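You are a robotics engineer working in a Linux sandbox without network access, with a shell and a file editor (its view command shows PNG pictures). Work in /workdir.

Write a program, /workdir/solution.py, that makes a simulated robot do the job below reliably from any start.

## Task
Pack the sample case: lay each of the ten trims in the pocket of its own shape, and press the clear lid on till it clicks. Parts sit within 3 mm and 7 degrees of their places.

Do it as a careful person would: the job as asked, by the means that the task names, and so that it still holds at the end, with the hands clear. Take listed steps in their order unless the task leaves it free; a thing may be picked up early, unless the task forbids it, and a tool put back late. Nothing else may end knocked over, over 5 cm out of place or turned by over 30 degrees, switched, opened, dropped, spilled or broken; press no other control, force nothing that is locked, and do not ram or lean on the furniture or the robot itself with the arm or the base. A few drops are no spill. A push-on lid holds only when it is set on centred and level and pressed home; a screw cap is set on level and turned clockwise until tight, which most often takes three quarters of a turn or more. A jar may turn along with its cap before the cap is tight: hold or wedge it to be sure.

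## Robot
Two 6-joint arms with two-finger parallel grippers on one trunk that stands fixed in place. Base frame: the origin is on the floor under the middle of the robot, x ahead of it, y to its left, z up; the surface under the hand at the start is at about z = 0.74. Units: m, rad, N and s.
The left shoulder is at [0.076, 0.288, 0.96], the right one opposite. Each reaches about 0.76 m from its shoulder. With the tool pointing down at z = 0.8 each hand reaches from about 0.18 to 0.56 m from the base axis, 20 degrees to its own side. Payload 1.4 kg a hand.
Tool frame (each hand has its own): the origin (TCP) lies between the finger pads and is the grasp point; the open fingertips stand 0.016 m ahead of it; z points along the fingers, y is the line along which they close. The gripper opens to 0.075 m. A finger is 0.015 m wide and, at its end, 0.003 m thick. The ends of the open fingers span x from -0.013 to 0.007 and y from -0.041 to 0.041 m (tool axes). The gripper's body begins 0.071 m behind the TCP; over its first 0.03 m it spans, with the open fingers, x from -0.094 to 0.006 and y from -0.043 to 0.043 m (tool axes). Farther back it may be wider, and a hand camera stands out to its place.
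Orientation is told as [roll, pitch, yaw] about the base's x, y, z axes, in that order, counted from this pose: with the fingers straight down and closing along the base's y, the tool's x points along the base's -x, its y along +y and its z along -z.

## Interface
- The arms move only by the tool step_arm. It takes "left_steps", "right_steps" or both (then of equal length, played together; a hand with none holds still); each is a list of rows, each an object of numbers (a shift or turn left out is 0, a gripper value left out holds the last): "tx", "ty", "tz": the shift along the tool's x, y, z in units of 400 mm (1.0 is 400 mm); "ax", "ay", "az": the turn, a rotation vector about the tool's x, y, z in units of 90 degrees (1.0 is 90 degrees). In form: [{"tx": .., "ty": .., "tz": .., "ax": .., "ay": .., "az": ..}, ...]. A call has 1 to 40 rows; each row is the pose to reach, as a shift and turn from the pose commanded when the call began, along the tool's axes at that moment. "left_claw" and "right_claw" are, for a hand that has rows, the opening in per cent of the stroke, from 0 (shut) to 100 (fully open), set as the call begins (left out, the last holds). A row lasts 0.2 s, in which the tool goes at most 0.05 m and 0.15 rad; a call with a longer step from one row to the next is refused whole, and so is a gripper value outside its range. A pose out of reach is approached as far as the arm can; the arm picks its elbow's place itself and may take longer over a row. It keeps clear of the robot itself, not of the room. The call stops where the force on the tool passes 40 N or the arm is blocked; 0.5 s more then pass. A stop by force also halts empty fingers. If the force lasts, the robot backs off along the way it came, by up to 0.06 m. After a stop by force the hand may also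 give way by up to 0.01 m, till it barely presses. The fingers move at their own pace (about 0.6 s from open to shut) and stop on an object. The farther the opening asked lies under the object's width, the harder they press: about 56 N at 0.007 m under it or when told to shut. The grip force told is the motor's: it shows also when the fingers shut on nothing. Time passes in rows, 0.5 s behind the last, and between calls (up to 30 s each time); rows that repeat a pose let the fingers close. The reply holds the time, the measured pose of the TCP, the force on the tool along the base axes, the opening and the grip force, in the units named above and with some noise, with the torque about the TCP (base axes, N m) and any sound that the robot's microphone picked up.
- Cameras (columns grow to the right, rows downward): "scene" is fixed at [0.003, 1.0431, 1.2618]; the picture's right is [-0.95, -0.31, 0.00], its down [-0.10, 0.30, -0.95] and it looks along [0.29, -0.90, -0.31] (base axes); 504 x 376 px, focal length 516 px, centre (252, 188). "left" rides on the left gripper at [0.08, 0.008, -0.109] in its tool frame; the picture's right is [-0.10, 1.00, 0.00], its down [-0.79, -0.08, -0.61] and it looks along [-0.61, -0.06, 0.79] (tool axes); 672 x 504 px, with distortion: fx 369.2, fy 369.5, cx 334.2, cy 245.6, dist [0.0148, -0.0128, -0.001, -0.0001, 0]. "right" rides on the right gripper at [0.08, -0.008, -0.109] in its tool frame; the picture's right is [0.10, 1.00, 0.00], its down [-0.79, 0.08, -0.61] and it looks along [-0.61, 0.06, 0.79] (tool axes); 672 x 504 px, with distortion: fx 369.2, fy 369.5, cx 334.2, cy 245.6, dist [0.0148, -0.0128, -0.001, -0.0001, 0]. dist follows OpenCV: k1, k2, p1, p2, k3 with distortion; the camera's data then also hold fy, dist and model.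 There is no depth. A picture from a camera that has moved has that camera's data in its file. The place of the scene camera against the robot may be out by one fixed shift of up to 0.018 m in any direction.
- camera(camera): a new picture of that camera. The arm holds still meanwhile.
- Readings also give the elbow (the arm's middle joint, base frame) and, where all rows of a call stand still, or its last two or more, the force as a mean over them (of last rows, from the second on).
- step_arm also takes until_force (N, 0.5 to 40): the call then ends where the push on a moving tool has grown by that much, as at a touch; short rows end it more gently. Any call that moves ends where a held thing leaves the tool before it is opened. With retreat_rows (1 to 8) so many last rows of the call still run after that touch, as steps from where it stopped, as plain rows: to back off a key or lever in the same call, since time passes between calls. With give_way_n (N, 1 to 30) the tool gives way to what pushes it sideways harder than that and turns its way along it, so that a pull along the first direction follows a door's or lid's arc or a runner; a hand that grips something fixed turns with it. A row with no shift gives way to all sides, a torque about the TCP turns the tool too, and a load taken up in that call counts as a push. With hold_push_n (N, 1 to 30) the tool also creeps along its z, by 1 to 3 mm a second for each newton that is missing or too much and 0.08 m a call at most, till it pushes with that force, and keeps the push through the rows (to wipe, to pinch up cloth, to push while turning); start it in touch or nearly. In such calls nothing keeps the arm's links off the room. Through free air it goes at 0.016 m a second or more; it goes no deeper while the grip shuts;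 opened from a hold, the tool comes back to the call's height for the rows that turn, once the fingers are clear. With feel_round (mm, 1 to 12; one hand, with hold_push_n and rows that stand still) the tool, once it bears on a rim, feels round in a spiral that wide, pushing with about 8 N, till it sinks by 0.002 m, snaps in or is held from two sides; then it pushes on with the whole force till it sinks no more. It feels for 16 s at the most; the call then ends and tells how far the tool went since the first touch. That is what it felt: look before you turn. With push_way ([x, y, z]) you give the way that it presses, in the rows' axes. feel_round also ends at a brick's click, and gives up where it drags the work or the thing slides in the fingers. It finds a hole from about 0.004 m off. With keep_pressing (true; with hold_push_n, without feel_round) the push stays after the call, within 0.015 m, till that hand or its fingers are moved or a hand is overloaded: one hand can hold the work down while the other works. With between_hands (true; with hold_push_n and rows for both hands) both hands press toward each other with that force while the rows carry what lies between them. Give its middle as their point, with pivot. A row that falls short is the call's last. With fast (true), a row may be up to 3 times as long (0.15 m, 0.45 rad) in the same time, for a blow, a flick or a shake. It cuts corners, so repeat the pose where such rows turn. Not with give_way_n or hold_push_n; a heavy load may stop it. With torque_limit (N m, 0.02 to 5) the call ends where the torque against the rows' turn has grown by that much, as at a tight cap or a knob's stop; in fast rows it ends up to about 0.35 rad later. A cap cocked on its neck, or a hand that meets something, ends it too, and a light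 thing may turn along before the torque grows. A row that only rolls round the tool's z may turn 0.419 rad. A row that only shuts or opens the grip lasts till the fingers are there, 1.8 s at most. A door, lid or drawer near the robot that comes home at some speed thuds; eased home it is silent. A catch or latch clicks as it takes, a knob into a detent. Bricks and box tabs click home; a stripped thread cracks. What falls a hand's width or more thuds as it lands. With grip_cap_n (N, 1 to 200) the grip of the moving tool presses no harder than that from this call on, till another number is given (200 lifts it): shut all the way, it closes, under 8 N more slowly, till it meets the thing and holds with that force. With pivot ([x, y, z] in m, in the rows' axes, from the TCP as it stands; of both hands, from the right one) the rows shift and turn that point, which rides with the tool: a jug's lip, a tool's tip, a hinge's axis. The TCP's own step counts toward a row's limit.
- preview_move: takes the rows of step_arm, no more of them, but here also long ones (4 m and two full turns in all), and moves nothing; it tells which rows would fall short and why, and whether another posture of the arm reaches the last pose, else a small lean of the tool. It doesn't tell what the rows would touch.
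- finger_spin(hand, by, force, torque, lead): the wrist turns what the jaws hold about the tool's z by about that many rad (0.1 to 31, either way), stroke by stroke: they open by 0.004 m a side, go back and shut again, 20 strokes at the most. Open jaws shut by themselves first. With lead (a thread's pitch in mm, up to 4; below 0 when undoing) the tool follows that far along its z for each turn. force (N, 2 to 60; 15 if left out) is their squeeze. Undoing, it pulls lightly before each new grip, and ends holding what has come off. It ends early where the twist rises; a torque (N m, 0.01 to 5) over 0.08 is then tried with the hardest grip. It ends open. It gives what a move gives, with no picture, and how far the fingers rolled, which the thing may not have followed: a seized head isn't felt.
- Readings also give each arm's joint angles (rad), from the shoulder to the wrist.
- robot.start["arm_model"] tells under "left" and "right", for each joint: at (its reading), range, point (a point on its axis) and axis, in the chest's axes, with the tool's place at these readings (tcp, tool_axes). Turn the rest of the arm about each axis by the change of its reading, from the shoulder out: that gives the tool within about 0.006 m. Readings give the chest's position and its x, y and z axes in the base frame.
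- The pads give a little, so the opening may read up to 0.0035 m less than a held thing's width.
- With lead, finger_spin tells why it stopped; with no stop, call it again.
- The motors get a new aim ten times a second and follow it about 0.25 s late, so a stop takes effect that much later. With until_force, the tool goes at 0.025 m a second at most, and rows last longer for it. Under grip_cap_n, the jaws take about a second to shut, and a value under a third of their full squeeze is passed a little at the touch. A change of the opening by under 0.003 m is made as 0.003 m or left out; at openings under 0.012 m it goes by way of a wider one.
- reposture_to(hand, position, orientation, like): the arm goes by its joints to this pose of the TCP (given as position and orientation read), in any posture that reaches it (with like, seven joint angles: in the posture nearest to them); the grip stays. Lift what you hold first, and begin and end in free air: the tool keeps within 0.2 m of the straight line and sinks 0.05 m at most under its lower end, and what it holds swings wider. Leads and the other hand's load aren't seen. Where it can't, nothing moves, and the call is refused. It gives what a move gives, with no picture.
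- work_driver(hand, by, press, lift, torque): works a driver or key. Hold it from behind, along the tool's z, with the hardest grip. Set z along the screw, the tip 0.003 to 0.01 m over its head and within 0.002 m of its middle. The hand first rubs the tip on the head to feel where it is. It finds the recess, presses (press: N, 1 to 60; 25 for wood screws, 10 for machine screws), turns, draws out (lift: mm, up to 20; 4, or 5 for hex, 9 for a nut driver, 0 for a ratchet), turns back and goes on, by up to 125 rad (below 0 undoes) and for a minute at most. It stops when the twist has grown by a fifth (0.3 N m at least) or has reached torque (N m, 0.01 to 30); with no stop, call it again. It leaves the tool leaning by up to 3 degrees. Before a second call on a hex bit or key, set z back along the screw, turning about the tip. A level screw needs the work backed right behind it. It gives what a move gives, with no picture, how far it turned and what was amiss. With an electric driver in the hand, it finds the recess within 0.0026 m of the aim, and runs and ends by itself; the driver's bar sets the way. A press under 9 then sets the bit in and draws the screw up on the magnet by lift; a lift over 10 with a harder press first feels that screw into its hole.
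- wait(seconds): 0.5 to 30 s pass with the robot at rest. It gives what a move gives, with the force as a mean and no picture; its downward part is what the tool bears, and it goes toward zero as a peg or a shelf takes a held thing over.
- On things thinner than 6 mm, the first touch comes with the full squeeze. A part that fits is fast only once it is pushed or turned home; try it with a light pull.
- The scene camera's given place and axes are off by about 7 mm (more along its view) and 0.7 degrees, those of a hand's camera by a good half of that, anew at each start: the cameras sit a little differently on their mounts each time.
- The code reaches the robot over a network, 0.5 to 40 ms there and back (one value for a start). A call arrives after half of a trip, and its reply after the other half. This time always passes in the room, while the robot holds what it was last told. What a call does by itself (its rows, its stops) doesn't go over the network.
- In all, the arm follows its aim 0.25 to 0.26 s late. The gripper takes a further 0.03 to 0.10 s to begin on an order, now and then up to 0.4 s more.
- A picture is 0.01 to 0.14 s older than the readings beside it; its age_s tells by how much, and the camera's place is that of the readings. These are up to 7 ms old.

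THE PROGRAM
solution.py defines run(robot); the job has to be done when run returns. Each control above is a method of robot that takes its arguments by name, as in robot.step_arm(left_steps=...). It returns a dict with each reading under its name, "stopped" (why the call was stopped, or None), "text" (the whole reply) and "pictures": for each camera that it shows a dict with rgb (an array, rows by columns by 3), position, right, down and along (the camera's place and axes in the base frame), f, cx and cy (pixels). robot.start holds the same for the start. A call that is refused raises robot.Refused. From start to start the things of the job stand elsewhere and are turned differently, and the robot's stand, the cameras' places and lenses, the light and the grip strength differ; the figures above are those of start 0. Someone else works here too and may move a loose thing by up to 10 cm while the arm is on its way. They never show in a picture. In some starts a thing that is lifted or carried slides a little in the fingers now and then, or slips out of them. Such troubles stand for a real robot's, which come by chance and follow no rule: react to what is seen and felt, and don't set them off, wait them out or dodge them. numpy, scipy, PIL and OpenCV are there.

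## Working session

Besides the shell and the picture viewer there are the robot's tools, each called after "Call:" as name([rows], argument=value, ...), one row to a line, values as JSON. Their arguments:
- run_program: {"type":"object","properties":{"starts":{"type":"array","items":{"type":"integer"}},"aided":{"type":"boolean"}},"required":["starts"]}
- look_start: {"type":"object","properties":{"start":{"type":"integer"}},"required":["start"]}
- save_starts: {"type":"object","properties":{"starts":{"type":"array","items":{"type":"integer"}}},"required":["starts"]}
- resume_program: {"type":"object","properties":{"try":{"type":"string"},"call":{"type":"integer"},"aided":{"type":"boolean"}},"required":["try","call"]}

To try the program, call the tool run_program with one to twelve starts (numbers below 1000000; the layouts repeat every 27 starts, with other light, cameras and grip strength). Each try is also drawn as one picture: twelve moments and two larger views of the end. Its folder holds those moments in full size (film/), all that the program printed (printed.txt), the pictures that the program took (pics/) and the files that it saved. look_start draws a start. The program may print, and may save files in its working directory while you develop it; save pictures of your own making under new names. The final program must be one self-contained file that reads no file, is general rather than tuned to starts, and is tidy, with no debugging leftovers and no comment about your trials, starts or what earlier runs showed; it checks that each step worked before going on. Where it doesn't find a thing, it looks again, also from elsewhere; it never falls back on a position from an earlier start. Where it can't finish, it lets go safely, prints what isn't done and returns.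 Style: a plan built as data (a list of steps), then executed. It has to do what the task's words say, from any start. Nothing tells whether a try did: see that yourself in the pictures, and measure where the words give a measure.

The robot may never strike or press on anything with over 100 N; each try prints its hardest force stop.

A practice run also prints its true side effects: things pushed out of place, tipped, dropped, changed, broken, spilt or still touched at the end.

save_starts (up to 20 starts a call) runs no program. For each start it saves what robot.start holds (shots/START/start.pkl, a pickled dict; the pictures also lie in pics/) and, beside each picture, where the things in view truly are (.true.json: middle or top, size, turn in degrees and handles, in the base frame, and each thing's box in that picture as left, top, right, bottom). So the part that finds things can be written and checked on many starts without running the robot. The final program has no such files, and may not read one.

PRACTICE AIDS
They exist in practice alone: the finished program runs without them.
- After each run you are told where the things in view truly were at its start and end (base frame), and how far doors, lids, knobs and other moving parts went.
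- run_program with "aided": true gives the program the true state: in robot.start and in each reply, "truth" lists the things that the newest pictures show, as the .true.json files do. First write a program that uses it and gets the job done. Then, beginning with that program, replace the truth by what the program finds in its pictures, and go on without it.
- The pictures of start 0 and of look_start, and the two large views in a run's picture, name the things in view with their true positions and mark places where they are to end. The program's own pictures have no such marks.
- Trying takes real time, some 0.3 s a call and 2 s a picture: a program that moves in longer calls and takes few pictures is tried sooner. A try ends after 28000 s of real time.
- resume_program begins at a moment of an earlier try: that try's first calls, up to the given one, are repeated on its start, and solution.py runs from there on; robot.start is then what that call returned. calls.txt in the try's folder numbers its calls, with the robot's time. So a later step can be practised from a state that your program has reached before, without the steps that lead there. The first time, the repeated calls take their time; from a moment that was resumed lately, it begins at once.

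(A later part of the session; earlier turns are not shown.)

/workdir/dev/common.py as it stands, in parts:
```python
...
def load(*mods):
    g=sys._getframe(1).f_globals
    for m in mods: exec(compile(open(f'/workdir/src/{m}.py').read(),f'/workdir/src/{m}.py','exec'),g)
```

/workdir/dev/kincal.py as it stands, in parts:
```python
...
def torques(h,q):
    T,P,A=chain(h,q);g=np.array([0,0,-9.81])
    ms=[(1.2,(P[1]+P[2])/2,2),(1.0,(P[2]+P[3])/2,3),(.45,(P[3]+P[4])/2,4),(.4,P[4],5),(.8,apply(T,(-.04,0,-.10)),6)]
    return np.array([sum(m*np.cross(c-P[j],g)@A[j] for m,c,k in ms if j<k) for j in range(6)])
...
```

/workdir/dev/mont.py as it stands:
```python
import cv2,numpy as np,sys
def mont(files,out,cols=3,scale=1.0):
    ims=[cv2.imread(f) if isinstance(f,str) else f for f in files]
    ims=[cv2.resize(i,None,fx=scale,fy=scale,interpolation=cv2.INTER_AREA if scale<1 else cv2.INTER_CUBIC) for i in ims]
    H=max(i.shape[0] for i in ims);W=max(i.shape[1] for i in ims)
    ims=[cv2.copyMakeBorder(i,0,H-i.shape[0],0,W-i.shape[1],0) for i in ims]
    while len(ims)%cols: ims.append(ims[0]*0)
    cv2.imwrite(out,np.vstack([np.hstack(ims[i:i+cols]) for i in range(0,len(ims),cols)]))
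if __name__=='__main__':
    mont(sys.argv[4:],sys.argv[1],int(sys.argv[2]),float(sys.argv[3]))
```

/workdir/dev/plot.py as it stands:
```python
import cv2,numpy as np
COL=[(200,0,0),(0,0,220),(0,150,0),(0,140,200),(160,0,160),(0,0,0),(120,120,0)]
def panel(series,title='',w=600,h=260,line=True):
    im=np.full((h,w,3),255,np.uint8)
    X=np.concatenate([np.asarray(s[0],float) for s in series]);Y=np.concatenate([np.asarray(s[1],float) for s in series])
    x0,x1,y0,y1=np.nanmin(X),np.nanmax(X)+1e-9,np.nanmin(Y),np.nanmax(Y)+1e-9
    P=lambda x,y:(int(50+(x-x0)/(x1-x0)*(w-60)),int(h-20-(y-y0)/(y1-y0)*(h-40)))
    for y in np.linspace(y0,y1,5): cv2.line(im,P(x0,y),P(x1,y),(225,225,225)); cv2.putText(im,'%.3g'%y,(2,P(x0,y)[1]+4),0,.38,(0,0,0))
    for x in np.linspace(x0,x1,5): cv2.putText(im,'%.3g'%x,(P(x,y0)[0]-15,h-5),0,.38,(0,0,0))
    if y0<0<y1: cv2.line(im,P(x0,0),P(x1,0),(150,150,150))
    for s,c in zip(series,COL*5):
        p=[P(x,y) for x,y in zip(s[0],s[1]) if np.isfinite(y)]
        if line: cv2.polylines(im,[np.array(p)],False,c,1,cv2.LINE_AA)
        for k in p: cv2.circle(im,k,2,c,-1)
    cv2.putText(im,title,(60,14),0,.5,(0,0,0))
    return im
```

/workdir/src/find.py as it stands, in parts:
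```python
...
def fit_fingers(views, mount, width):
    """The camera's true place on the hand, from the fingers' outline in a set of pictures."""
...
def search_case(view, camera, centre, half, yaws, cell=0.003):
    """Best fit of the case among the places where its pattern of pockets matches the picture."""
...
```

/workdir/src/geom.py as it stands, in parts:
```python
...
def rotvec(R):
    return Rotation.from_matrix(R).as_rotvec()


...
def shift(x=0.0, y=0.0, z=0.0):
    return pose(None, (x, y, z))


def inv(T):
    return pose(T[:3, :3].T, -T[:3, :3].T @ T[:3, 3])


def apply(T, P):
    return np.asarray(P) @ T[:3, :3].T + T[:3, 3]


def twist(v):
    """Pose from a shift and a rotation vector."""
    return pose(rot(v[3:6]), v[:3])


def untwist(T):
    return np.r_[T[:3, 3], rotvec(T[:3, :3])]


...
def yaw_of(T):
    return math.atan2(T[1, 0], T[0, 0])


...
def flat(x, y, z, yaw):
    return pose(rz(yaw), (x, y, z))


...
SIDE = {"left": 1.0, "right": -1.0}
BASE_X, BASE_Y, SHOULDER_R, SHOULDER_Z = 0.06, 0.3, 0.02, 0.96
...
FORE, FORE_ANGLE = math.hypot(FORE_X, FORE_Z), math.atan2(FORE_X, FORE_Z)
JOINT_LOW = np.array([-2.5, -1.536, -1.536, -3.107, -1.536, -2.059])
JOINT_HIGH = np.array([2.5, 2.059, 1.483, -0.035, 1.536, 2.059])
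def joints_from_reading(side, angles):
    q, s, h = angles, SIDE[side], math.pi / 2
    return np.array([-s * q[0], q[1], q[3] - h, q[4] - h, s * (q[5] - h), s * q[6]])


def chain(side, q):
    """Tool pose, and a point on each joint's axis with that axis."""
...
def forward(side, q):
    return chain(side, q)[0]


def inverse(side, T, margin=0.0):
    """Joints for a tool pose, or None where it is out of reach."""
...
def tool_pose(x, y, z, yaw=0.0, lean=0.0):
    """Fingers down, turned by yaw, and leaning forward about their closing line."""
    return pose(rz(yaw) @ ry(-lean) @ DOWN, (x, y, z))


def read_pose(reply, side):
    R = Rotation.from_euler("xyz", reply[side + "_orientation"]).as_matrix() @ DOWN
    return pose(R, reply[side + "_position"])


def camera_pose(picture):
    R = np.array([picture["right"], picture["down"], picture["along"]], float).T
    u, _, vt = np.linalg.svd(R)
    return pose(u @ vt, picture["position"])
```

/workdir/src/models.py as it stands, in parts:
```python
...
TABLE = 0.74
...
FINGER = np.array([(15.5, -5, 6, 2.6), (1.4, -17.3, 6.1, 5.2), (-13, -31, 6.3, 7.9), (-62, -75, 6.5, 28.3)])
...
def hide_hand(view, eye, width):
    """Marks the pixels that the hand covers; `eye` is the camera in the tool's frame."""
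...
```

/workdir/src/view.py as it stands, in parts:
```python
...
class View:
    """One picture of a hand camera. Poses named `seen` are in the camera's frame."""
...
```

```bash
cd /workdir
cat > src/arm.py <<'E'

# ---------------------------------------------------------------------- arms

# How far friction leaves each joint behind its command, and its link behind its motor.
BAND = np.array([0.0085, 0.024, 0.020, 0.019, 0.014, 0.016])
PLAY = np.array([0.0035, 0.0017, 0.0, 0.001, 0.002, 0.0015])
# An arm's errors: six joint offsets, the sag of three joints per N m, and its base's shift and tilt.
ERROR_MEAN = np.r_[np.zeros(6), 0.001, 0.001, 0.009, np.zeros(5)]
ERROR_SIGMA = np.r_[0.01, 0.02, 0.02, 0.06, 0.04, 0.04, 0.0005, 0.0012, 0.003, 0.015, 0.01, 0.004, 0.01, 0.01]
ROW_SHIFT, ROW_TURN, MOST_ROWS = 0.035, 0.12, 40


class Halted(Exception):
    """A move was stopped before its end."""


def loads(side, q):
    """Torque of the arm's own weight about each joint."""
    tool, points, axes = chain(side, q)
    centres = np.array([*(points[1:4] + points[2:5]) / 2, points[4], apply(tool, (-0.04, 0, -0.1))])
    masses = np.triu(np.ones((6, 5)), -1) * (1.2, 1.0, 0.45, 0.4, 0.8)
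    arms = masses @ centres - masses.sum(1, keepdims=True) * points
    return 9.81 * (arms[:, 0] * axes[:, 1] - arms[:, 1] * axes[:, 0])


def jacobian(side, q):
    tool, points, axes = chain(side, q)
    return np.c_[np.cross(axes, tool[:3, 3] - points), axes].T


@dataclass
class Posture:
    """What the motors tell of an arm."""
    side: str
    joints: np.ndarray
    lag: np.ndarray
    tool: np.ndarray


def joint_error(side, q, errors):
    return errors[:6] + np.r_[0, errors[6:9], 0, 0] * loads(side, q)


def base_error(side, errors):
    base = shift(BASE_X, BASE_Y * SIDE[side], SHOULDER_Z)
    return base @ twist(np.r_[errors[9:], 0]) @ inv(base)


def true_tool(posture, errors):
    side, q = posture.side, posture.joints
    links = q + joint_error(side, q, errors) - PLAY * np.tanh(posture.lag / 0.005)
    return base_error(side, errors) @ forward(side, links) @ inv(forward(side, q)) @ posture.tool


def error_slopes(posture, tool):
    """How the tool's true shift and turn change with each of the arm's errors."""
    side, q = posture.side, posture.joints
    J = jacobian(side, q)
    lever = tool[:3, 3] - (BASE_X, BASE_Y * SIDE[side], SHOULDER_Z)
    tilts = np.c_[np.cross(np.eye(3)[:2], lever), np.eye(3)[:2]].T
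    return np.c_[J, (J * loads(side, q))[:, 1:4], np.eye(6)[:, :3], tilts]


class Arm:
    def __init__(self, robot, side):
        self.robot, self.side = robot, side
        self.reply = robot.start
        self.aim = read_pose(robot.start, side)
        self.aimed_joints = self.joints
        self.mount = inv(self.aim) @ camera_pose(robot.start["pictures"][side])
        self.eye = self.mount
        self.errors = ERROR_MEAN.copy()

    @property
    def joints(self):
        q = joints_from_reading(self.side, self.reply[self.side + "_joint angles"])
        miss = self.reply[self.side + "_position"] - forward(self.side, q)[:3, 3]
        J = jacobian(self.side, q)[:3]
        return q + J.T @ np.linalg.solve(J @ J.T + 0.01 * np.eye(3), miss)

    @property
    def width(self):
        return self.reply[self.side + "_width"]

    @property
    def posture(self):
        q = self.joints
        return Posture(self.side, q, self.aimed_joints - q, forward(self.side, q))

    @property
    def tool(self):
        return true_tool(self.posture, self.errors)

    def tool_at(self, q):
        return base_error(self.side, self.errors) @ forward(self.side, q + joint_error(self.side, q, self.errors))

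    def solve(self, tool, margin=0.06):
        """The joint readings that put the tool at this true pose, or None."""
        links = inverse(self.side, inv(base_error(self.side, self.errors)) @ tool, -1)
        if links is None:
            return None
        q = links - joint_error(self.side, links - self.errors[:6], self.errors)
        within = np.all(q > JOINT_LOW + margin) and np.all(q < JOINT_HIGH - margin)
        return q if within and q[2] + FORE_ANGLE > LEAST_BEND else None

    def play(self, path, opening=None, **options):
        """Commands the joint postures of a path, one a row, with more rows where a step is too long."""
        postures, q = [], self.aimed_joints
        for goal in path:
            reach = np.linalg.norm(jacobian(self.side, (q + goal) / 2).reshape(2, 3, 6) @ (goal - q), axis=1)
            rows = max(1, math.ceil(max(reach[0] / ROW_SHIFT, reach[1] / ROW_TURN, np.abs(goal - q).max() / 0.2)))
            postures += [q + (goal - q) * (i + 1) / rows for i in range(rows)]
            q = goal
        if opening is not None:
            options[self.side + "_claw"] = float(np.clip(100 * opening / FULL_OPEN, 0, 100))
        for first in range(0, len(postures), MOST_ROWS):
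            self.send(postures[first:first + MOST_ROWS], options)

    def send(self, postures, options):
        units = np.repeat((0.4, math.pi / 2), 3)
        steps = [untwist(inv(self.aim) @ forward(self.side, q)) / units for q in postures]
        rows = [dict(zip(("tx", "ty", "tz", "ax", "ay", "az"), step.tolist())) for step in steps]
        self.reply = self.robot.step_arm(**{self.side + "_steps": rows}, **options)
        self.aimed_joints = postures[-1]
        self.aim = forward(self.side, postures[-1])
        if self.reply["stopped"]:
            self.aimed_joints = self.joints
            self.aim = read_pose(self.reply, self.side)
            raise Halted(self.reply["stopped"])

    def look(self):
        picture = self.robot.camera(camera=self.side)["pictures"][self.side]
        view = View(picture)
        view.posture, view.width = self.posture, self.width
        view.posture.tool = camera_pose(picture) @ inv(self.mount)
        hide_hand(view, self.eye, self.width)
        return view

    def camera(self, view):
        return true_tool(view.posture, self.errors) @ self.eye
E
sed -i 's/^JOINT_LOW = /LEAST_BEND = 0.16\nJOINT_LOW = /' src/geom.py
cat > src/calib.py <<'E'


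class Calibration:
    """Finds the arms' errors, and the case's place, from pictures of the case and of things on the table."""
    NOISE = np.repeat((0.0007, 0.003), 3)

    def __init__(self, arms):
        self.arms = arms
        self.sightings = []     # posture, the case in the tool's frame, index of the case's place
        self.heights = []       # posture, a point in the tool's frame, its true height, sigma
        self.places = []        # x, y and yaw of the case; a new one each time that it has been moved

    @property
    def case(self):
        x, y, yaw = self.places[-1]
        return flat(x, y, TABLE + INSERT_TOP, yaw)

    def add_case(self, view, seen):
        arm = self.arms[view.posture.side]
        found = arm.camera(view) @ seen
        if self.places:
            errors, places, before = [a.errors for a in self.arms.values()], list(self.places), self.solve()
            self.sightings.append((view.posture, arm.eye @ seen, len(self.places) - 1))
            if self.solve() < before + 60:
                return
            self.sightings.pop()
            self.places = places
            for a, kept in zip(self.arms.values(), errors):
                a.errors = kept
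        self.places.append(np.array([found[0, 3], found[1, 3], yaw_of(found)]))
        self.sightings.append((view.posture, arm.eye @ seen, len(self.places) - 1))
        self.solve()

    def add_height(self, view, point, height, sigma):
        self.heights.append((view.posture, apply(self.arms[view.posture.side].eye, point), height, sigma))
        self.solve()

    def solve(self):
        """Least squares over everything seen so far; gives the misfit that is left."""
        n = len(ERROR_MEAN)
        columns = {side: slice(i * n, (i + 1) * n) for i, side in enumerate(self.arms)}
        size = 2 * n + 3 * len(self.places)
        for _ in range(6):
            rows, misses = [], []

            def note(miss, sigma, *blocks):
                row = np.zeros((len(miss), size))
                for where, block in blocks:
                    row[:, where] = block
                rows.append(row / np.reshape(sigma, (-1, 1)))
                misses.append(miss / sigma)

            for side, arm in self.arms.items():
                note(ERROR_MEAN - arm.errors, ERROR_SIGMA, (columns[side], np.eye(n)))
            for posture, held, index in self.sightings:
                x, y, yaw = self.places[index]
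                tool = true_tool(posture, self.arms[posture.side].errors)
                told = flat(x, y, TABLE + INSERT_TOP, yaw) @ inv(held)
                by_place = np.c_[np.eye(6)[:, :2], (y - told[1, 3], told[0, 3] - x, 0, 0, 0, 1)]
                note(np.r_[told[:3, 3] - tool[:3, 3], rotvec(told[:3, :3] @ tool[:3, :3].T)], self.NOISE,
                     (columns[posture.side], error_slopes(posture, tool)),
                     (slice(2 * n + 3 * index, 2 * n + 3 * index + 3), -by_place))
            for posture, point, height, sigma in self.heights:
                at = true_tool(posture, self.arms[posture.side].errors) @ shift(*point)
                slopes = error_slopes(posture, at @ shift(*-point))
                lever = at[:3, :3] @ point
                note(np.array([height - at[2, 3]]), sigma,
                     (columns[posture.side], slopes[2] + np.cross(slopes[3:].T, lever)[:, 2]))
            A, b = np.vstack(rows), np.concatenate(misses)
            step = np.linalg.solve(A.T @ A + 1e-3 * np.eye(size), A.T @ b)
            for side, arm in self.arms.items():
                arm.errors = arm.errors + step[columns[side]]
            self.places = [place + change for place, change in zip(self.places, step[2 * n:].reshape(-1, 3))]
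            if np.abs(step).max() < 1e-3:
                break
        return float(np.sum((b - A @ step) ** 2))
E
cat > dev/t.py <<'E'
from common import *
load('shapes','view','models','find','arm','calib')
import kincal
q=np.array([.1,.5,.2,-1,.3,.4]);print(loads('left',q),kincal.torques('left',q))
data=pickle.load(open('out/cal.pkl','rb'))
class R: pass
for run in ('006_start0','006_start6'):
    r=R();r.start=pickle.load(open(f'runs/{run}/log.pkl','rb'))[0][2]
    arms={h:Arm(r,h) for h in SIDE};cal=Calibration(arms);t=time.time()
    for h in SIDE:
        M,eye,D,Tc=data[run,h];arms[h].eye=eye;out=[]
        for T,q,c,seen,sp in D:
            v=R();v.posture=Posture(h,q,c-q,T);cal.add_case(v,seen);out.append(round(cal.solve()))
        print(out,len(cal.places))
    print(cal.places,time.time()-t)
    for h in SIDE:print(np.round(arms[h].errors*1e3,1))
    a=arms['left'];q=np.array([-.5,.5,-.2,-.8,.1,.3]);print(a.solve(a.tool_at(q))-q)
E
python dev/t.py
```

```text
[ 0.     9.229  5.194  0.426 -0.136  0.005] [ 0.     9.229  5.194  0.426 -0.136  0.005]
[2, 5, 10, 13, 20, 26, 46, 52, 63, 65, 68, 73, 92, 94, 97, 99, 107, 117, 121, 123, 126, 131, 134, 145, 146, 149, 150, 154, 156, 157, 161, 165, 167, 168, 170] 1
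[173, 173, 176, 177, 178, 180, 182, 183, 184, 186, 187, 190, 194, 195, 197, 202, 203, 207, 208, 209, 211, 212, 212, 213, 216, 220, 222, 224, 224, 225, 227, 229, 231, 232, 236, 236] 1
[array([ 0.322, -0.01 , -1.574])] 2.502851963043213
[ -1.2   6.5  -8.4  92.8  17.8 -62.9   0.8   0.2   9.   12.3  -2.8  -5.4  -4.8 -15.6]
[  1.8   0.8   9.6 -25.5 -31.3 -16.4   0.8   0.5   6.7 -12.3   2.8   1.9  -3.  -15.6]
[ 0. -0.  0.  0.  0. -0.]
[1, 3, 5, 8, 10, 14, 15, 18, 18, 21, 23, 25, 25, 27, 28, 29, 31, 36, 40, 41, 42, 43, 45, 53, 68, 72, 80, 96, 104, 108, 121, 122, 127, 142, 150] 1
[152, 155, 156, 158, 159, 160, 163, 171, 179, 189, 190, 197, 206, 210, 215, 218, 226, 229, 231, 237, 242, 244, 248, 253, 257, 259, 264, 270, 278, 283, 291, 297, 307, 319, 333, 358] 1
[array([0.245, 0.119, 1.585])] 2.5983190536499023
[-5.  -7.   7.7 65.2 -9.2 -6.2  1.1 -0.  10.4  7.8 -0.  -2.5  1.2 -7. ]
[  7.3  -8.2   2.   10.6 -19.2  25.7   0.7   0.9   7.6  -7.8   0.   -1.1 -11.  -11.7]
[ 0. -0. -0.  0. -0. -0.]
```

```bash
cd /workdir && cat >> src/models.py <<'E'


def box_surface(low, high, step):
    axes = [np.linspace(a, b, 2 + int((b - a) / step)) for a, b in zip(low, high)]
    points = np.array(list(itertools.product(*axes)))
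    return points[np.any((points == low) | (points == high), 1)] / 1000


def finger_surface():
    levels = (15.5, 12, 8, 4, 0, -5, -11, -18, -26, -36, -48, -62)
    sections = [[np.interp(-z, -FINGER[:, 0], column) for column in FINGER.T] for z in levels]
    return np.array([(x, y, z) for z, x0, x1, thick in sections for y in (0, thick)
                     for x in np.linspace(x0, x1, 2 + int((x1 - x0) / (4 + 0.1 * (16 - z))))]) / 1000


FINGER_SURFACE = finger_surface()
HAND_SURFACE = np.vstack([box_surface((-94, -52, -100), (7, 52, -71), 18),       # body
                          box_surface((-80, -35, -200), (-8, 35, -100), 30),     # wrist
                          box_surface((0, -20, -130), (72, 20, -108), 20),       # bracket
                          box_surface((77, -20, -130), (99, 20, -108), 12)])     # camera


def hand_surface(width):
    finger = FINGER_SURFACE + (0, width / 2, 0)
    return np.r_[finger, finger * (1, -1, 1), HAND_SURFACE]
E
cat > dev/rec.py <<'E'


# ---- development only
import pickle, traceback
class Recorder:
    def __init__(s, robot):
        s._r = robot; s.Refused = robot.Refused; s.start = robot.start; s.log = [('start', {}, robot.start)]
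    def __getattr__(s, name):
        def call(**kw):
            r = getattr(s._r, name)(**kw)
            keep = dict(r)
            if name == 'camera':
                keep['pictures'] = {k: {a: b for a, b in p.items() if a != 'rgb'} for k, p in r['pictures'].items()}
            if 'time' in r: NOW[0] = r['time']
            s.log.append((name, kw, keep)); NOW[1] += 1; NOW[2] += name == 'camera'
            return r
        return call
NOW = [0, 0, 0]
NOTES = []
def dbg(*a):
    print('[%.0fs c%d p%d]' % tuple(NOW), *[np.round(x, 4).tolist() if isinstance(x, (np.ndarray, float)) else x for x in a])
def keep(kind, **k): NOTES.append((kind, NOW[1], NOW[2], copy.deepcopy(k)))
_run = run
def run(robot):
    rec = Recorder(robot)
    try: _run(rec)
    except Exception: traceback.print_exc()
    finally:
        if not getattr(robot, 'replay', False): pickle.dump((rec.log, NOTES), open('log.pkl', 'wb'))
E
cat > /tmp/p1.py <<'E'

def raised(side, q, rise):
    _, points, _ = chain(side, q)
    turn = rise / np.hypot(*(points[3] - points[1])[:2])
    return np.clip(q + turn * np.array([0, -1, 0, 1, 0, 0]), JOINT_LOW + 0.03, JOINT_HIGH - 0.03)

def lowest(arm, q): return apply(arm.tool_at(q), hand_surface(.075))[:, 2].min() - TABLE

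def travel(arm, q, hold=2):
    a = arm.aimed_joints
    path = [a + (q - a) * s for s in np.linspace(0, 1, 5)[1:-1]]
    path = [raised(arm.side, p, max(0, .13 - lowest(arm, p))) for p in path]
    arm.play(path + [q] * (1 + hold))

def viewpoint(target, azimuth, lean, distance):
    R = tool_pose(0, 0, 0, azimuth, lean)
    ray = R[:3, :3] @ (-math.sin(0.4), 0, math.cos(0.4))
    return shift(*(np.array(target) - ray * distance - R[:3, :3] @ (0.08, 0, -0.109))) @ R

def spread_views(arm, target, count, dists=(0.25, 0.32), low=0.11):
    radial = math.atan2(target[1] - BASE_Y * SIDE[arm.side], target[0] - BASE_X)
    options = []
    for turn, lean, distance in itertools.product((-1.7, -1.1, -0.5, 0, 0.5, 1.1, 1.7), (-0.15, 0.15, 0.45), dists):
        tool = viewpoint(target, radial + turn, lean, distance)
        q = arm.solve(tool, 0.15)
        P = apply(tool, hand_surface(.075))
        if q is not None and lowest(arm, q) > low and P[:, 0].min() > 0.12 and np.hypot(P[:, 0] - BASE_X, abs(P[:, 1]) - BASE_Y).min() > .13 and (P[:,1]*SIDE[arm.side]).min() > -.22:
            options.append(q)
    chosen = [arm.joints]
    for _ in range(min(count, len(options))):
        chosen.append(max(options, key=lambda q: min(np.linalg.norm((q - c) * (2, 2, 2, 1, 1.5, 0.7)) for c in chosen)))
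    return sorted(chosen[1:], key=lambda q: q[5])

SURVEY = [(0.24, 0.40, 0.0, 0.0), (0.36, 0.38, 0.0, 0.05), (0.47, 0.36, 0.0, 0.2), (0.46, 0.28, 0.1, 0.45), (0.50, 0.10, 0.0, 0.45),
          (0.44, 0.10, 0.0, 0.15), (0.32, 0.10, 0.0, 0.0), (0.22, 0.08, 0.0, 0.0)]

def run(robot):
    arms = {s: Arm(robot, s) for s in SIDE}; cal = Calibration(arms)
    def park(arm): travel(arm, inverse(arm.side, tool_pose(0.25, 0.47 * SIDE[arm.side], 0.94, 0.7 * SIDE[arm.side], 0.1)), 0)
    park(arms['right'])
    for side, arm in arms.items():
        s = SIDE[side]; views = []
        for x, y, yaw, lean in SURVEY:
            travel(arm, inverse(side, tool_pose(x, y * s, 0.92, yaw * s, lean))); views.append(arm.look())
        arm.eye, f = fit_fingers(views, arm.mount, arm.width); dbg('eye', untwist(inv(arm.mount) @ arm.eye), f.share)
        for v in views:
            v.clear[:] = 1; hide_hand(v, arm.eye, v.width)
            f = search_case(v, arm.camera(v), (0.38, 0.04), (0.22, 0.3), np.radians(np.arange(0, 360, 6)))
            if f.share > .75 and f.count > 450: cal.add_case(v, f.seen)
        dbg(len(cal.sightings), cal.solve(), np.array(cal.places))
        for q in spread_views(arm, cal.case[:3, 3], 5):
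            travel(arm, q); v = arm.look()
            f = search_case(v, arm.camera(v), cal.case[:2, 3], (0.05, 0.05), yaw_of(cal.case) + np.array([-.1, 0, .1]))
            if f.share > .75 and f.count > 450: cal.add_case(v, f.seen)
        dbg(len(cal.sightings), cal.solve(), np.array(cal.places), arm.errors)
        lid = [t for t in robot.start.get('truth', []) if t['name'] == 'sample case lid']
        if lid and lid[0]['centre'][0] < .56:
            for q in spread_views(arm, lid[0]['centre'], 3, (.2, .26), .06):
                travel(arm, q, 3); arm.look()
        park(arm)
E
cat > dev/build.sh <<'E'
#!/bin/sh
cd /workdir/src
cat geom.py shapes.py view.py models.py find.py arm.py calib.py "$@" ../dev/rec.py > ../solution.py
python -m py_compile ../solution.py && echo built
E
chmod +x dev/build.sh; dev/build.sh /tmp/p1.py
cat > dev/t.py <<'E'
from common import *
load('shapes','view','models','find','arm','calib')
exec(open('/tmp/p1.py').read())
for x,y,yaw,lean in SURVEY: print(inverse('left',tool_pose(x,y,.92,yaw,lean)))
print(inverse('left', tool_pose(0.25, 0.47, 0.94, 0.7, 0.1)),len(hand_surface(.03)))
class R: pass
r=R();r.start=pickle.load(open('shots/0/start.pkl','rb'))
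for c in ((.256,.12),(.42,-.09),(.42,.17),(.26,-.09)):
  for h in SIDE: print(c,h,len(spread_views(Arm(r,h),(*c,.761),50)))
E
python dev/t.py
```

```text
built
[ 0.42  -0.072  0.564 -0.493 -0.    -0.42 ]
[ 0.234  0.286  0.158 -0.493 -0.012 -0.234]
[ 0.142  0.552 -0.23  -0.52  -0.028 -0.139]
[-0.063  0.272  0.202 -0.919  0.071  0.147]
[-0.456  0.617 -0.303 -0.723  0.193  0.416]
[-0.465  0.67  -0.419 -0.385  0.067  0.46 ]
[-0.582  0.371  0.051 -0.422 -0.     0.582]
[-0.823  0.134  0.351 -0.486 -0.     0.823]
[ 0.727  0.022  0.379 -0.501 -0.003 -0.027] 594
(0.256, 0.12) left 22
(0.256, 0.12) right 13
(0.42, -0.09) left 7
(0.42, -0.09) right 23
(0.42, 0.17) left 27
(0.42, 0.17) right 3
(0.26, -0.09) left 14
(0.26, -0.09) right 24
```

Call:
run_program(starts=[0,6,11,7], aided=true)

```text
start 0: the program ran to its end; ended at 106 s after 67 calls; force stops 0; side effects: none; picture: runs/009_start0/film.png
truly, at the start (base frame, m): sample case middle [0.33, -0.01, 0.75], turned -90.0 degrees; strap buckle middle [0.515, 0.177, 0.746], turned 119.0 degrees; round ring middle [0.385, -0.207, 0.745], turned 162.0 degrees; wedge cord lock middle [0.29, -0.184, 0.746], turned 99.0 degrees; strap slider middle [0.602, 0.2, 0.745], turned -86.0 degrees; triangle ring middle [0.314, -0.24, 0.745], turned -133.0 degrees; oval cord lock middle [0.587, 0.124, 0.746], turned 111.0 degrees; strap hook middle [0.495, -0.252, 0.745], turned 153.0 degrees; half-round ring middle [0.634, -0.012, 0.745], turned -41.0 degrees; ladder lock middle [0.616, -0.229, 0.745], turned -61.0 degrees; bell cord end middle [0.219, 0.065, 0.747], turned -86.0 degrees; sample case lid middle [0.484, -0.016, 0.764], turned -90.0 degrees; drum hood middle [0.285, -0.337, 0.75],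 turned -90.0 degrees; baffle ring middle [0.38, -0.36, 0.749], turned -90.0 degrees; separator drum middle [0.471, -0.358, 0.776], turned -140.0 degrees; blue toggle button middle [0.324, 0.301, 0.759], turned -90.0 degrees
truly, at the end (base frame, m): sample case middle [0.33, -0.01, 0.75], turned -90.0 degrees; strap buckle middle [0.515, 0.177, 0.746], turned 119.0 degrees; round ring middle [0.385, -0.207, 0.745], turned 162.0 degrees; wedge cord lock middle [0.29, -0.184, 0.746], turned 99.0 degrees; strap slider middle [0.602, 0.2, 0.745], turned -86.0 degrees; triangle ring middle [0.314, -0.24, 0.745], turned -133.0 degrees; oval cord lock middle [0.587, 0.124, 0.746], turned 111.0 degrees; strap hook middle [0.495, -0.252, 0.745], turned 153.0 degrees; half-round ring middle [0.634, -0.012, 0.745], turned -41.0 degrees; ladder lock middle [0.616, -0.229, 0.745], turned -61.0 degrees; bell cord end middle [0.219, 0.065, 0.747], turned -86.0 degrees; sample case lid middle [0.484, -0.016, 0.764], turned -90.0 degrees; toggle spring middle [0.28, 0.436, 0.753], turned -90.0 degrees; spring holder middle [0.28, 0.49, 0.744], turned -90.0 degrees; rotor middle [0.258, -0.501, 0.747], turned -70.0 degrees; floor disc middle [0.252, -0.423, 0.745], turned -90.0 degrees
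[18s c17 p8] eye [-0.0009, 0.0016, 0.0031, -0.0011, 0.0025, -0.0053] 0.9053
[18s c17 p8] 3 7.8296 [[0.3083, -0.0052, -1.5722]]
[39s c27 p13] 8 19.2129 [[0.3087, -0.0055, -1.5718]] [0.0002, -0.0022, 0.0017, 0.0844, 0.0184, -0.0613, 0.0011, 0.001, 0.0083, 0.0, 0.0, -0.004, -0.0041, -0.0147]
[71s c50 p24] eye [0.0003, 0.0034, -0.0029, 0.0032, 0.0059, 0.0013] 0.8757
[71s c50 p24] 10 24.7227 [[0.3204, -0.0095, -1.5734]]
[87s c60 p29] 15 39.2655 [[0.3205, -0.0087, -1.5752]] [0.006, -0.0002, -0.002, -0.0151, -0.0285, -0.0224, 0.0009, 0.0009, 0.0081, -0.0128, 0.0023, -0.0011, -0.0035, -0.0192]

start 6: the program ran to its end; ended at 111 s after 67 calls; force stops 0; side effects: none; picture: runs/009_start6/film.png
truly, at the start (base frame, m): sample case middle [0.256, 0.121, 0.75], turned 91.0 degrees; strap buckle middle [0.459, 0.314, 0.746], turned 2.0 degrees; round ring middle [0.337, -0.059, 0.745], turned -79.0 degrees; wedge cord lock middle [0.502, -0.169, 0.746], turned 24.0 degrees; strap slider middle [0.342, 0.294, 0.745], turned -117.0 degrees; triangle ring middle [0.267, -0.073, 0.745], turned -77.0 degrees; oval cord lock middle [0.395, 0.285, 0.746], turned -168.0 degrees; strap hook middle [0.47, -0.077, 0.745], turned 44.0 degrees; half-round ring middle [0.618, -0.006, 0.745], turned -31.0 degrees; ladder lock middle [0.621, -0.112, 0.745], turned -149.0 degrees; bell cord end middle [0.386, 0.2, 0.747], turned -18.0 degrees; sample case lid middle [0.494, 0.114, 0.764], turned -90.0 degrees; blue toggle button middle [0.324, 0.401, 0.759], turned -90.0 degrees; red toggle button middle [0.276, 0.401, 0.759], turned -90.0 degrees; yellow toggle button middle [0.324, 0.449, 0.759], turned -90.0 degrees; button holder middle [0.3, 0.425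, 0.745], turned -90.0 degrees
truly, at the end (base frame, m): sample case middle [0.256, 0.121, 0.75], turned 91.0 degrees; strap buckle middle [0.459, 0.314, 0.746], turned 2.0 degrees; round ring middle [0.337, -0.059, 0.745], turned -79.0 degrees; wedge cord lock middle [0.502, -0.169, 0.746], turned 24.0 degrees; strap slider middle [0.342, 0.294, 0.745], turned -117.0 degrees; triangle ring middle [0.267, -0.073, 0.745], turned -77.0 degrees; oval cord lock middle [0.395, 0.285, 0.746], turned -168.0 degrees; strap hook middle [0.47, -0.077, 0.745], turned 44.0 degrees; half-round ring middle [0.618, -0.006, 0.745], turned -31.0 degrees; ladder lock middle [0.621, -0.112, 0.745], turned -149.0 degrees; bell cord end middle [0.386, 0.2, 0.747], turned -18.0 degrees; sample case lid middle [0.494, 0.114, 0.764], turned -90.0 degrees; green toggle button middle [0.276, 0.449, 0.759], turned -90.0 degrees; red toggle button middle [0.276, 0.401, 0.759], turned -90.0 degrees; small thumb nut middle [0.258, -0.465, 0.747], turned -90.0 degrees; yellow toggle button middle [0.324, 0.449, 0.759], turned -90.0 degrees
[19s c17 p8] eye [0.0039, 0.0012, 0.0019, 0.0068, -0.0018, 0.0053] 0.8964
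[19s c17 p8] 3 3.2147 [[0.2391, 0.1199, 1.5856]]
[41s c27 p13] 8 19.3382 [[0.2391, 0.1192, 1.5853]] [0.0003, 0.0004, 0.0009, 0.0632, -0.0103, -0.0085, 0.0009, 0.0007, 0.0091, 0.0, -0.0, -0.0013, 0.0012, -0.007]
[76s c50 p24] eye [0.0047, -0.0026, 0.0012, 0.0025, 0.0024, -0.0006] 0.9142
[76s c50 p24] 10 25.0434 [[0.2467, 0.119, 1.585]]
[94s c60 p29] 15 41.1086 [[0.2462, 0.1191, 1.5856]] [0.0023, -0.0058, 0.0005, 0.011, -0.0163, 0.0286, 0.0011, 0.0009, 0.0081, -0.007, 0.0001, -0.0007, -0.0075, -0.0147]

start 11: the program ran to its end; ended at 84 s after 55 calls; force stops 0; side effects: none; picture: runs/009_start11/film.png
truly, at the start (base frame, m): sample case middle [0.419, -0.008, 0.75], turned -89.0 degrees; strap buckle middle [0.554, 0.209, 0.746], turned 141.0 degrees; round ring middle [0.547, -0.255, 0.745], turned -117.0 degrees; wedge cord lock middle [0.42, -0.185, 0.746], turned -156.0 degrees; strap slider middle [0.709, 0.067, 0.745], turned 95.0 degrees; triangle ring middle [0.358, -0.2, 0.745], turned -74.0 degrees; oval cord lock middle [0.512, 0.327, 0.746], turned 109.0 degrees; strap hook middle [0.61, -0.21, 0.745], turned 152.0 degrees; half-round ring middle [0.346, 0.21, 0.745], turned -86.0 degrees; ladder lock middle [0.732, -0.222, 0.745], turned -24.0 degrees; bell cord end middle [0.754, 0.084, 0.747], turned 64.0 degrees; sample case lid middle [0.588, -0.014, 0.764], turned -87.0 degrees; drum hood middle [0.385, -0.337, 0.75], turned -90.0 degrees; baffle ring middle [0.48, -0.36, 0.749], turned -90.0 degrees; red toggle button middle [0.376, 0.301, 0.759], turned -90.0 degrees; blue toggle button middle [0.424, 0.301, 0.759], turned -90.0 degrees
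truly, at the end (base frame, m): sample case middle [0.419, -0.008, 0.75], turned -89.0 degrees; strap buckle middle [0.554, 0.209, 0.746], turned 141.0 degrees; round ring middle [0.547, -0.255, 0.745], turned -117.0 degrees; wedge cord lock middle [0.42, -0.185, 0.746], turned -156.0 degrees; strap slider middle [0.709, 0.067, 0.745], turned 95.0 degrees; triangle ring middle [0.358, -0.2, 0.745], turned -74.0 degrees; oval cord lock middle [0.512, 0.327, 0.746], turned 109.0 degrees; strap hook middle [0.61, -0.21, 0.745], turned 152.0 degrees; half-round ring middle [0.346, 0.21, 0.745], turned -86.0 degrees; ladder lock middle [0.732, -0.222, 0.745], turned -24.0 degrees; bell cord end middle [0.754, 0.084, 0.747], turned 64.0 degrees; sample case lid middle [0.588, -0.014, 0.764], turned -87.0 degrees; floor disc middle [0.352, -0.423, 0.745], turned -90.0 degrees; rotor middle [0.358, -0.501, 0.747], turned -70.0 degrees; small thumb nut middle [0.358, -0.565, 0.747], turned -90.0 degrees; drum hood middle [0.385, -0.337, 0.75], turned -90.0 degrees
[19s c17 p8] eye [0.0024, -0.001, 0.0082, -0.0025, 0.0043, -0.0041] 0.9201
[19s c17 p8] 4 8.9544 [[0.4156, -0.01, -1.5592]]
[40s c27 p13] 9 27.2225 [[0.4158, -0.01, -1.5598]] [-0.0003, 0.0051, -0.0016, 0.0033, -0.0115, -0.0227, 0.0009, 0.0012, 0.0094, 0.0, 0.0, -0.0004, 0.0016, -0.0182]
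[60s c44 p21] eye [-0.0047, 0.0018, -0.0012, -0.0046, 0.0065, -0.0027] 0.9053
[60s c44 p21] 14 48.0948 [[0.4194, -0.0113, -1.5534]]
[78s c54 p26] 19 60.7907 [[0.4197, -0.0111, -1.5527]] [-0.0046, 0.0023, -0.0057, -0.0153, 0.0005, 0.1198, 0.0012, 0.0008, 0.0077, -0.0018, 0.0035, 0.0004, 0.0001, -0.0136]

start 7: the program ran to its end; ended at 81 s after 55 calls; force stops 0; side effects: none; picture: runs/009_start7/film.png
truly, at the start (base frame, m): sample case middle [0.406, -0.023, 0.75], turned -84.0 degrees; strap buckle middle [0.575, 0.179, 0.746], turned 69.0 degrees; round ring middle [0.7, -0.26, 0.745], turned -73.0 degrees; wedge cord lock middle [0.54, -0.247, 0.746], turned 63.0 degrees; strap slider middle [0.659, -0.192, 0.745], turned 86.0 degrees; triangle ring middle [0.359, -0.202, 0.745], turned -79.0 degrees; oval cord lock middle [0.591, 0.267, 0.746], turned 93.0 degrees; strap hook middle [0.551, -0.095, 0.745], turned 80.0 degrees; half-round ring middle [0.557, 0.043, 0.745], turned 2.0 degrees; ladder lock middle [0.437, -0.216, 0.745], turned -11.0 degrees; bell cord end middle [0.407, 0.217, 0.747], turned -33.0 degrees; sample case lid middle [0.749, 0.087, 0.764], turned -96.0 degrees; drum hood middle [0.385, -0.337, 0.75], turned -90.0 degrees; toggle spring middle [0.38, 0.436, 0.753], turned -90.0 degrees; toggle spring middle [0.38, 0.472, 0.753], turned -90.0 degrees; toggle spring middle [0.38, 0.508, 0.753], turned -90.0 degrees
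truly, at the end (base frame, m): sample case middle [0.406, -0.023, 0.75], turned -84.0 degrees; strap buckle middle [0.575, 0.179, 0.746], turned 69.0 degrees; round ring middle [0.7, -0.26, 0.745], turned -73.0 degrees; wedge cord lock middle [0.54, -0.247, 0.746], turned 63.0 degrees; strap slider middle [0.659, -0.192, 0.745], turned 86.0 degrees; triangle ring middle [0.359, -0.202, 0.745], turned -79.0 degrees; oval cord lock middle [0.591, 0.267, 0.746], turned 93.0 degrees; strap hook middle [0.551, -0.095, 0.745], turned 80.0 degrees; half-round ring middle [0.557, 0.043, 0.745], turned 2.0 degrees; ladder lock middle [0.437, -0.216, 0.745], turned -11.0 degrees; bell cord end middle [0.407, 0.217, 0.747], turned -33.0 degrees; sample case lid middle [0.749, 0.087, 0.764], turned -96.0 degrees; floor disc middle [0.352, -0.423, 0.745], turned -90.0 degrees; rotor middle [0.358, -0.501, 0.747], turned -70.0 degrees; toggle spring middle [0.38, 0.472, 0.753], turned -90.0 degrees; toggle spring middle [0.38, 0.508, 0.753], turned -90.0 degrees
[18s c17 p8] eye [-0.0033, -0.0011, -0.0046, -0.0059, -0.0033, 0.0017] 0.9053
[18s c17 p8] 4 8.2949 [[0.4184, -0.0252, -1.4641]]
[38s c27 p13] 9 27.9948 [[0.4178, -0.0255, -1.4659]] [-0.0001, 0.0057, -0.0051, -0.0511, -0.0111, -0.0128, 0.0007, 0.0011, 0.0096, -0.0, -0.0, 0.002, 0.0052, -0.0148]
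[58s c44 p21] eye [-0.0011, -0.0018, 0.0013, -0.0035, 0.0053, -0.0018] 0.9053
[58s c44 p21] 13 37.0343 [[0.4085, -0.0257, -1.4673]]
[76s c54 p26] 18 51.6787 [[0.4087, -0.0256, -1.4675]] [-0.0006, -0.003, -0.0051, 0.0296, -0.0103, 0.007, 0.0008, 0.0011, 0.0089, 0.0086, -0.0005, -0.0008, -0.0044, -0.0065]
```

```bash
cd /workdir && cat >> dev/common.py <<'E'
def readlog(run):
    log,notes=pickle.load(open(f'/workdir/runs/{run}/log.pkl','rb'))
    files=[f for f in sorted(glob.glob(f'/workdir/runs/{run}/pics/*.png'),key=lambda f:int(os.path.basename(f).split('_')[0])) if not os.path.basename(f).startswith('000_')]
    cams=[r for n,kw,r in log if n=='camera']
    for r,f in zip(cams,files[len(files)-len(cams):]):
        for p in r['pictures'].values(): p['rgb']=cv2.imread(f)[...,::-1].copy();p['file']=f
    return log,notes
class Done(BaseException): pass
class Replay:
    replay=True
    class Refused(Exception): pass
    def __init__(s,run,stop=None): s.log,s.notes=readlog(run);s.start=s.log[0][2];s.i=0;s.stop=stop or len(s.log)-1
    def __getattr__(s,name):
        def call(**kw):
            s.i+=1
            if s.i>s.stop: raise Done()
            assert s.log[s.i][0]==name,(s.i,name,s.log[s.i][0])
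            return s.log[s.i][2]
        return call
def truth(log,upto=None):
    T={}
    for n,kw,r in log[:upto]:
        for t in r.get('truth',[]):T[t['name']]=t
    return T
def tpose(t,z=None): return flat(t['centre'][0],t['centre'][1],t['foot_top_z'][0] if z is None else z,np.radians(t['yaw']))
E
python dev/mont.py out/m.png 4 .55 $(ls runs/009_start11/pics/*.png | grep -v 000_ | sed -n '1,8p;14,21p')
```

```text
(no output)
```

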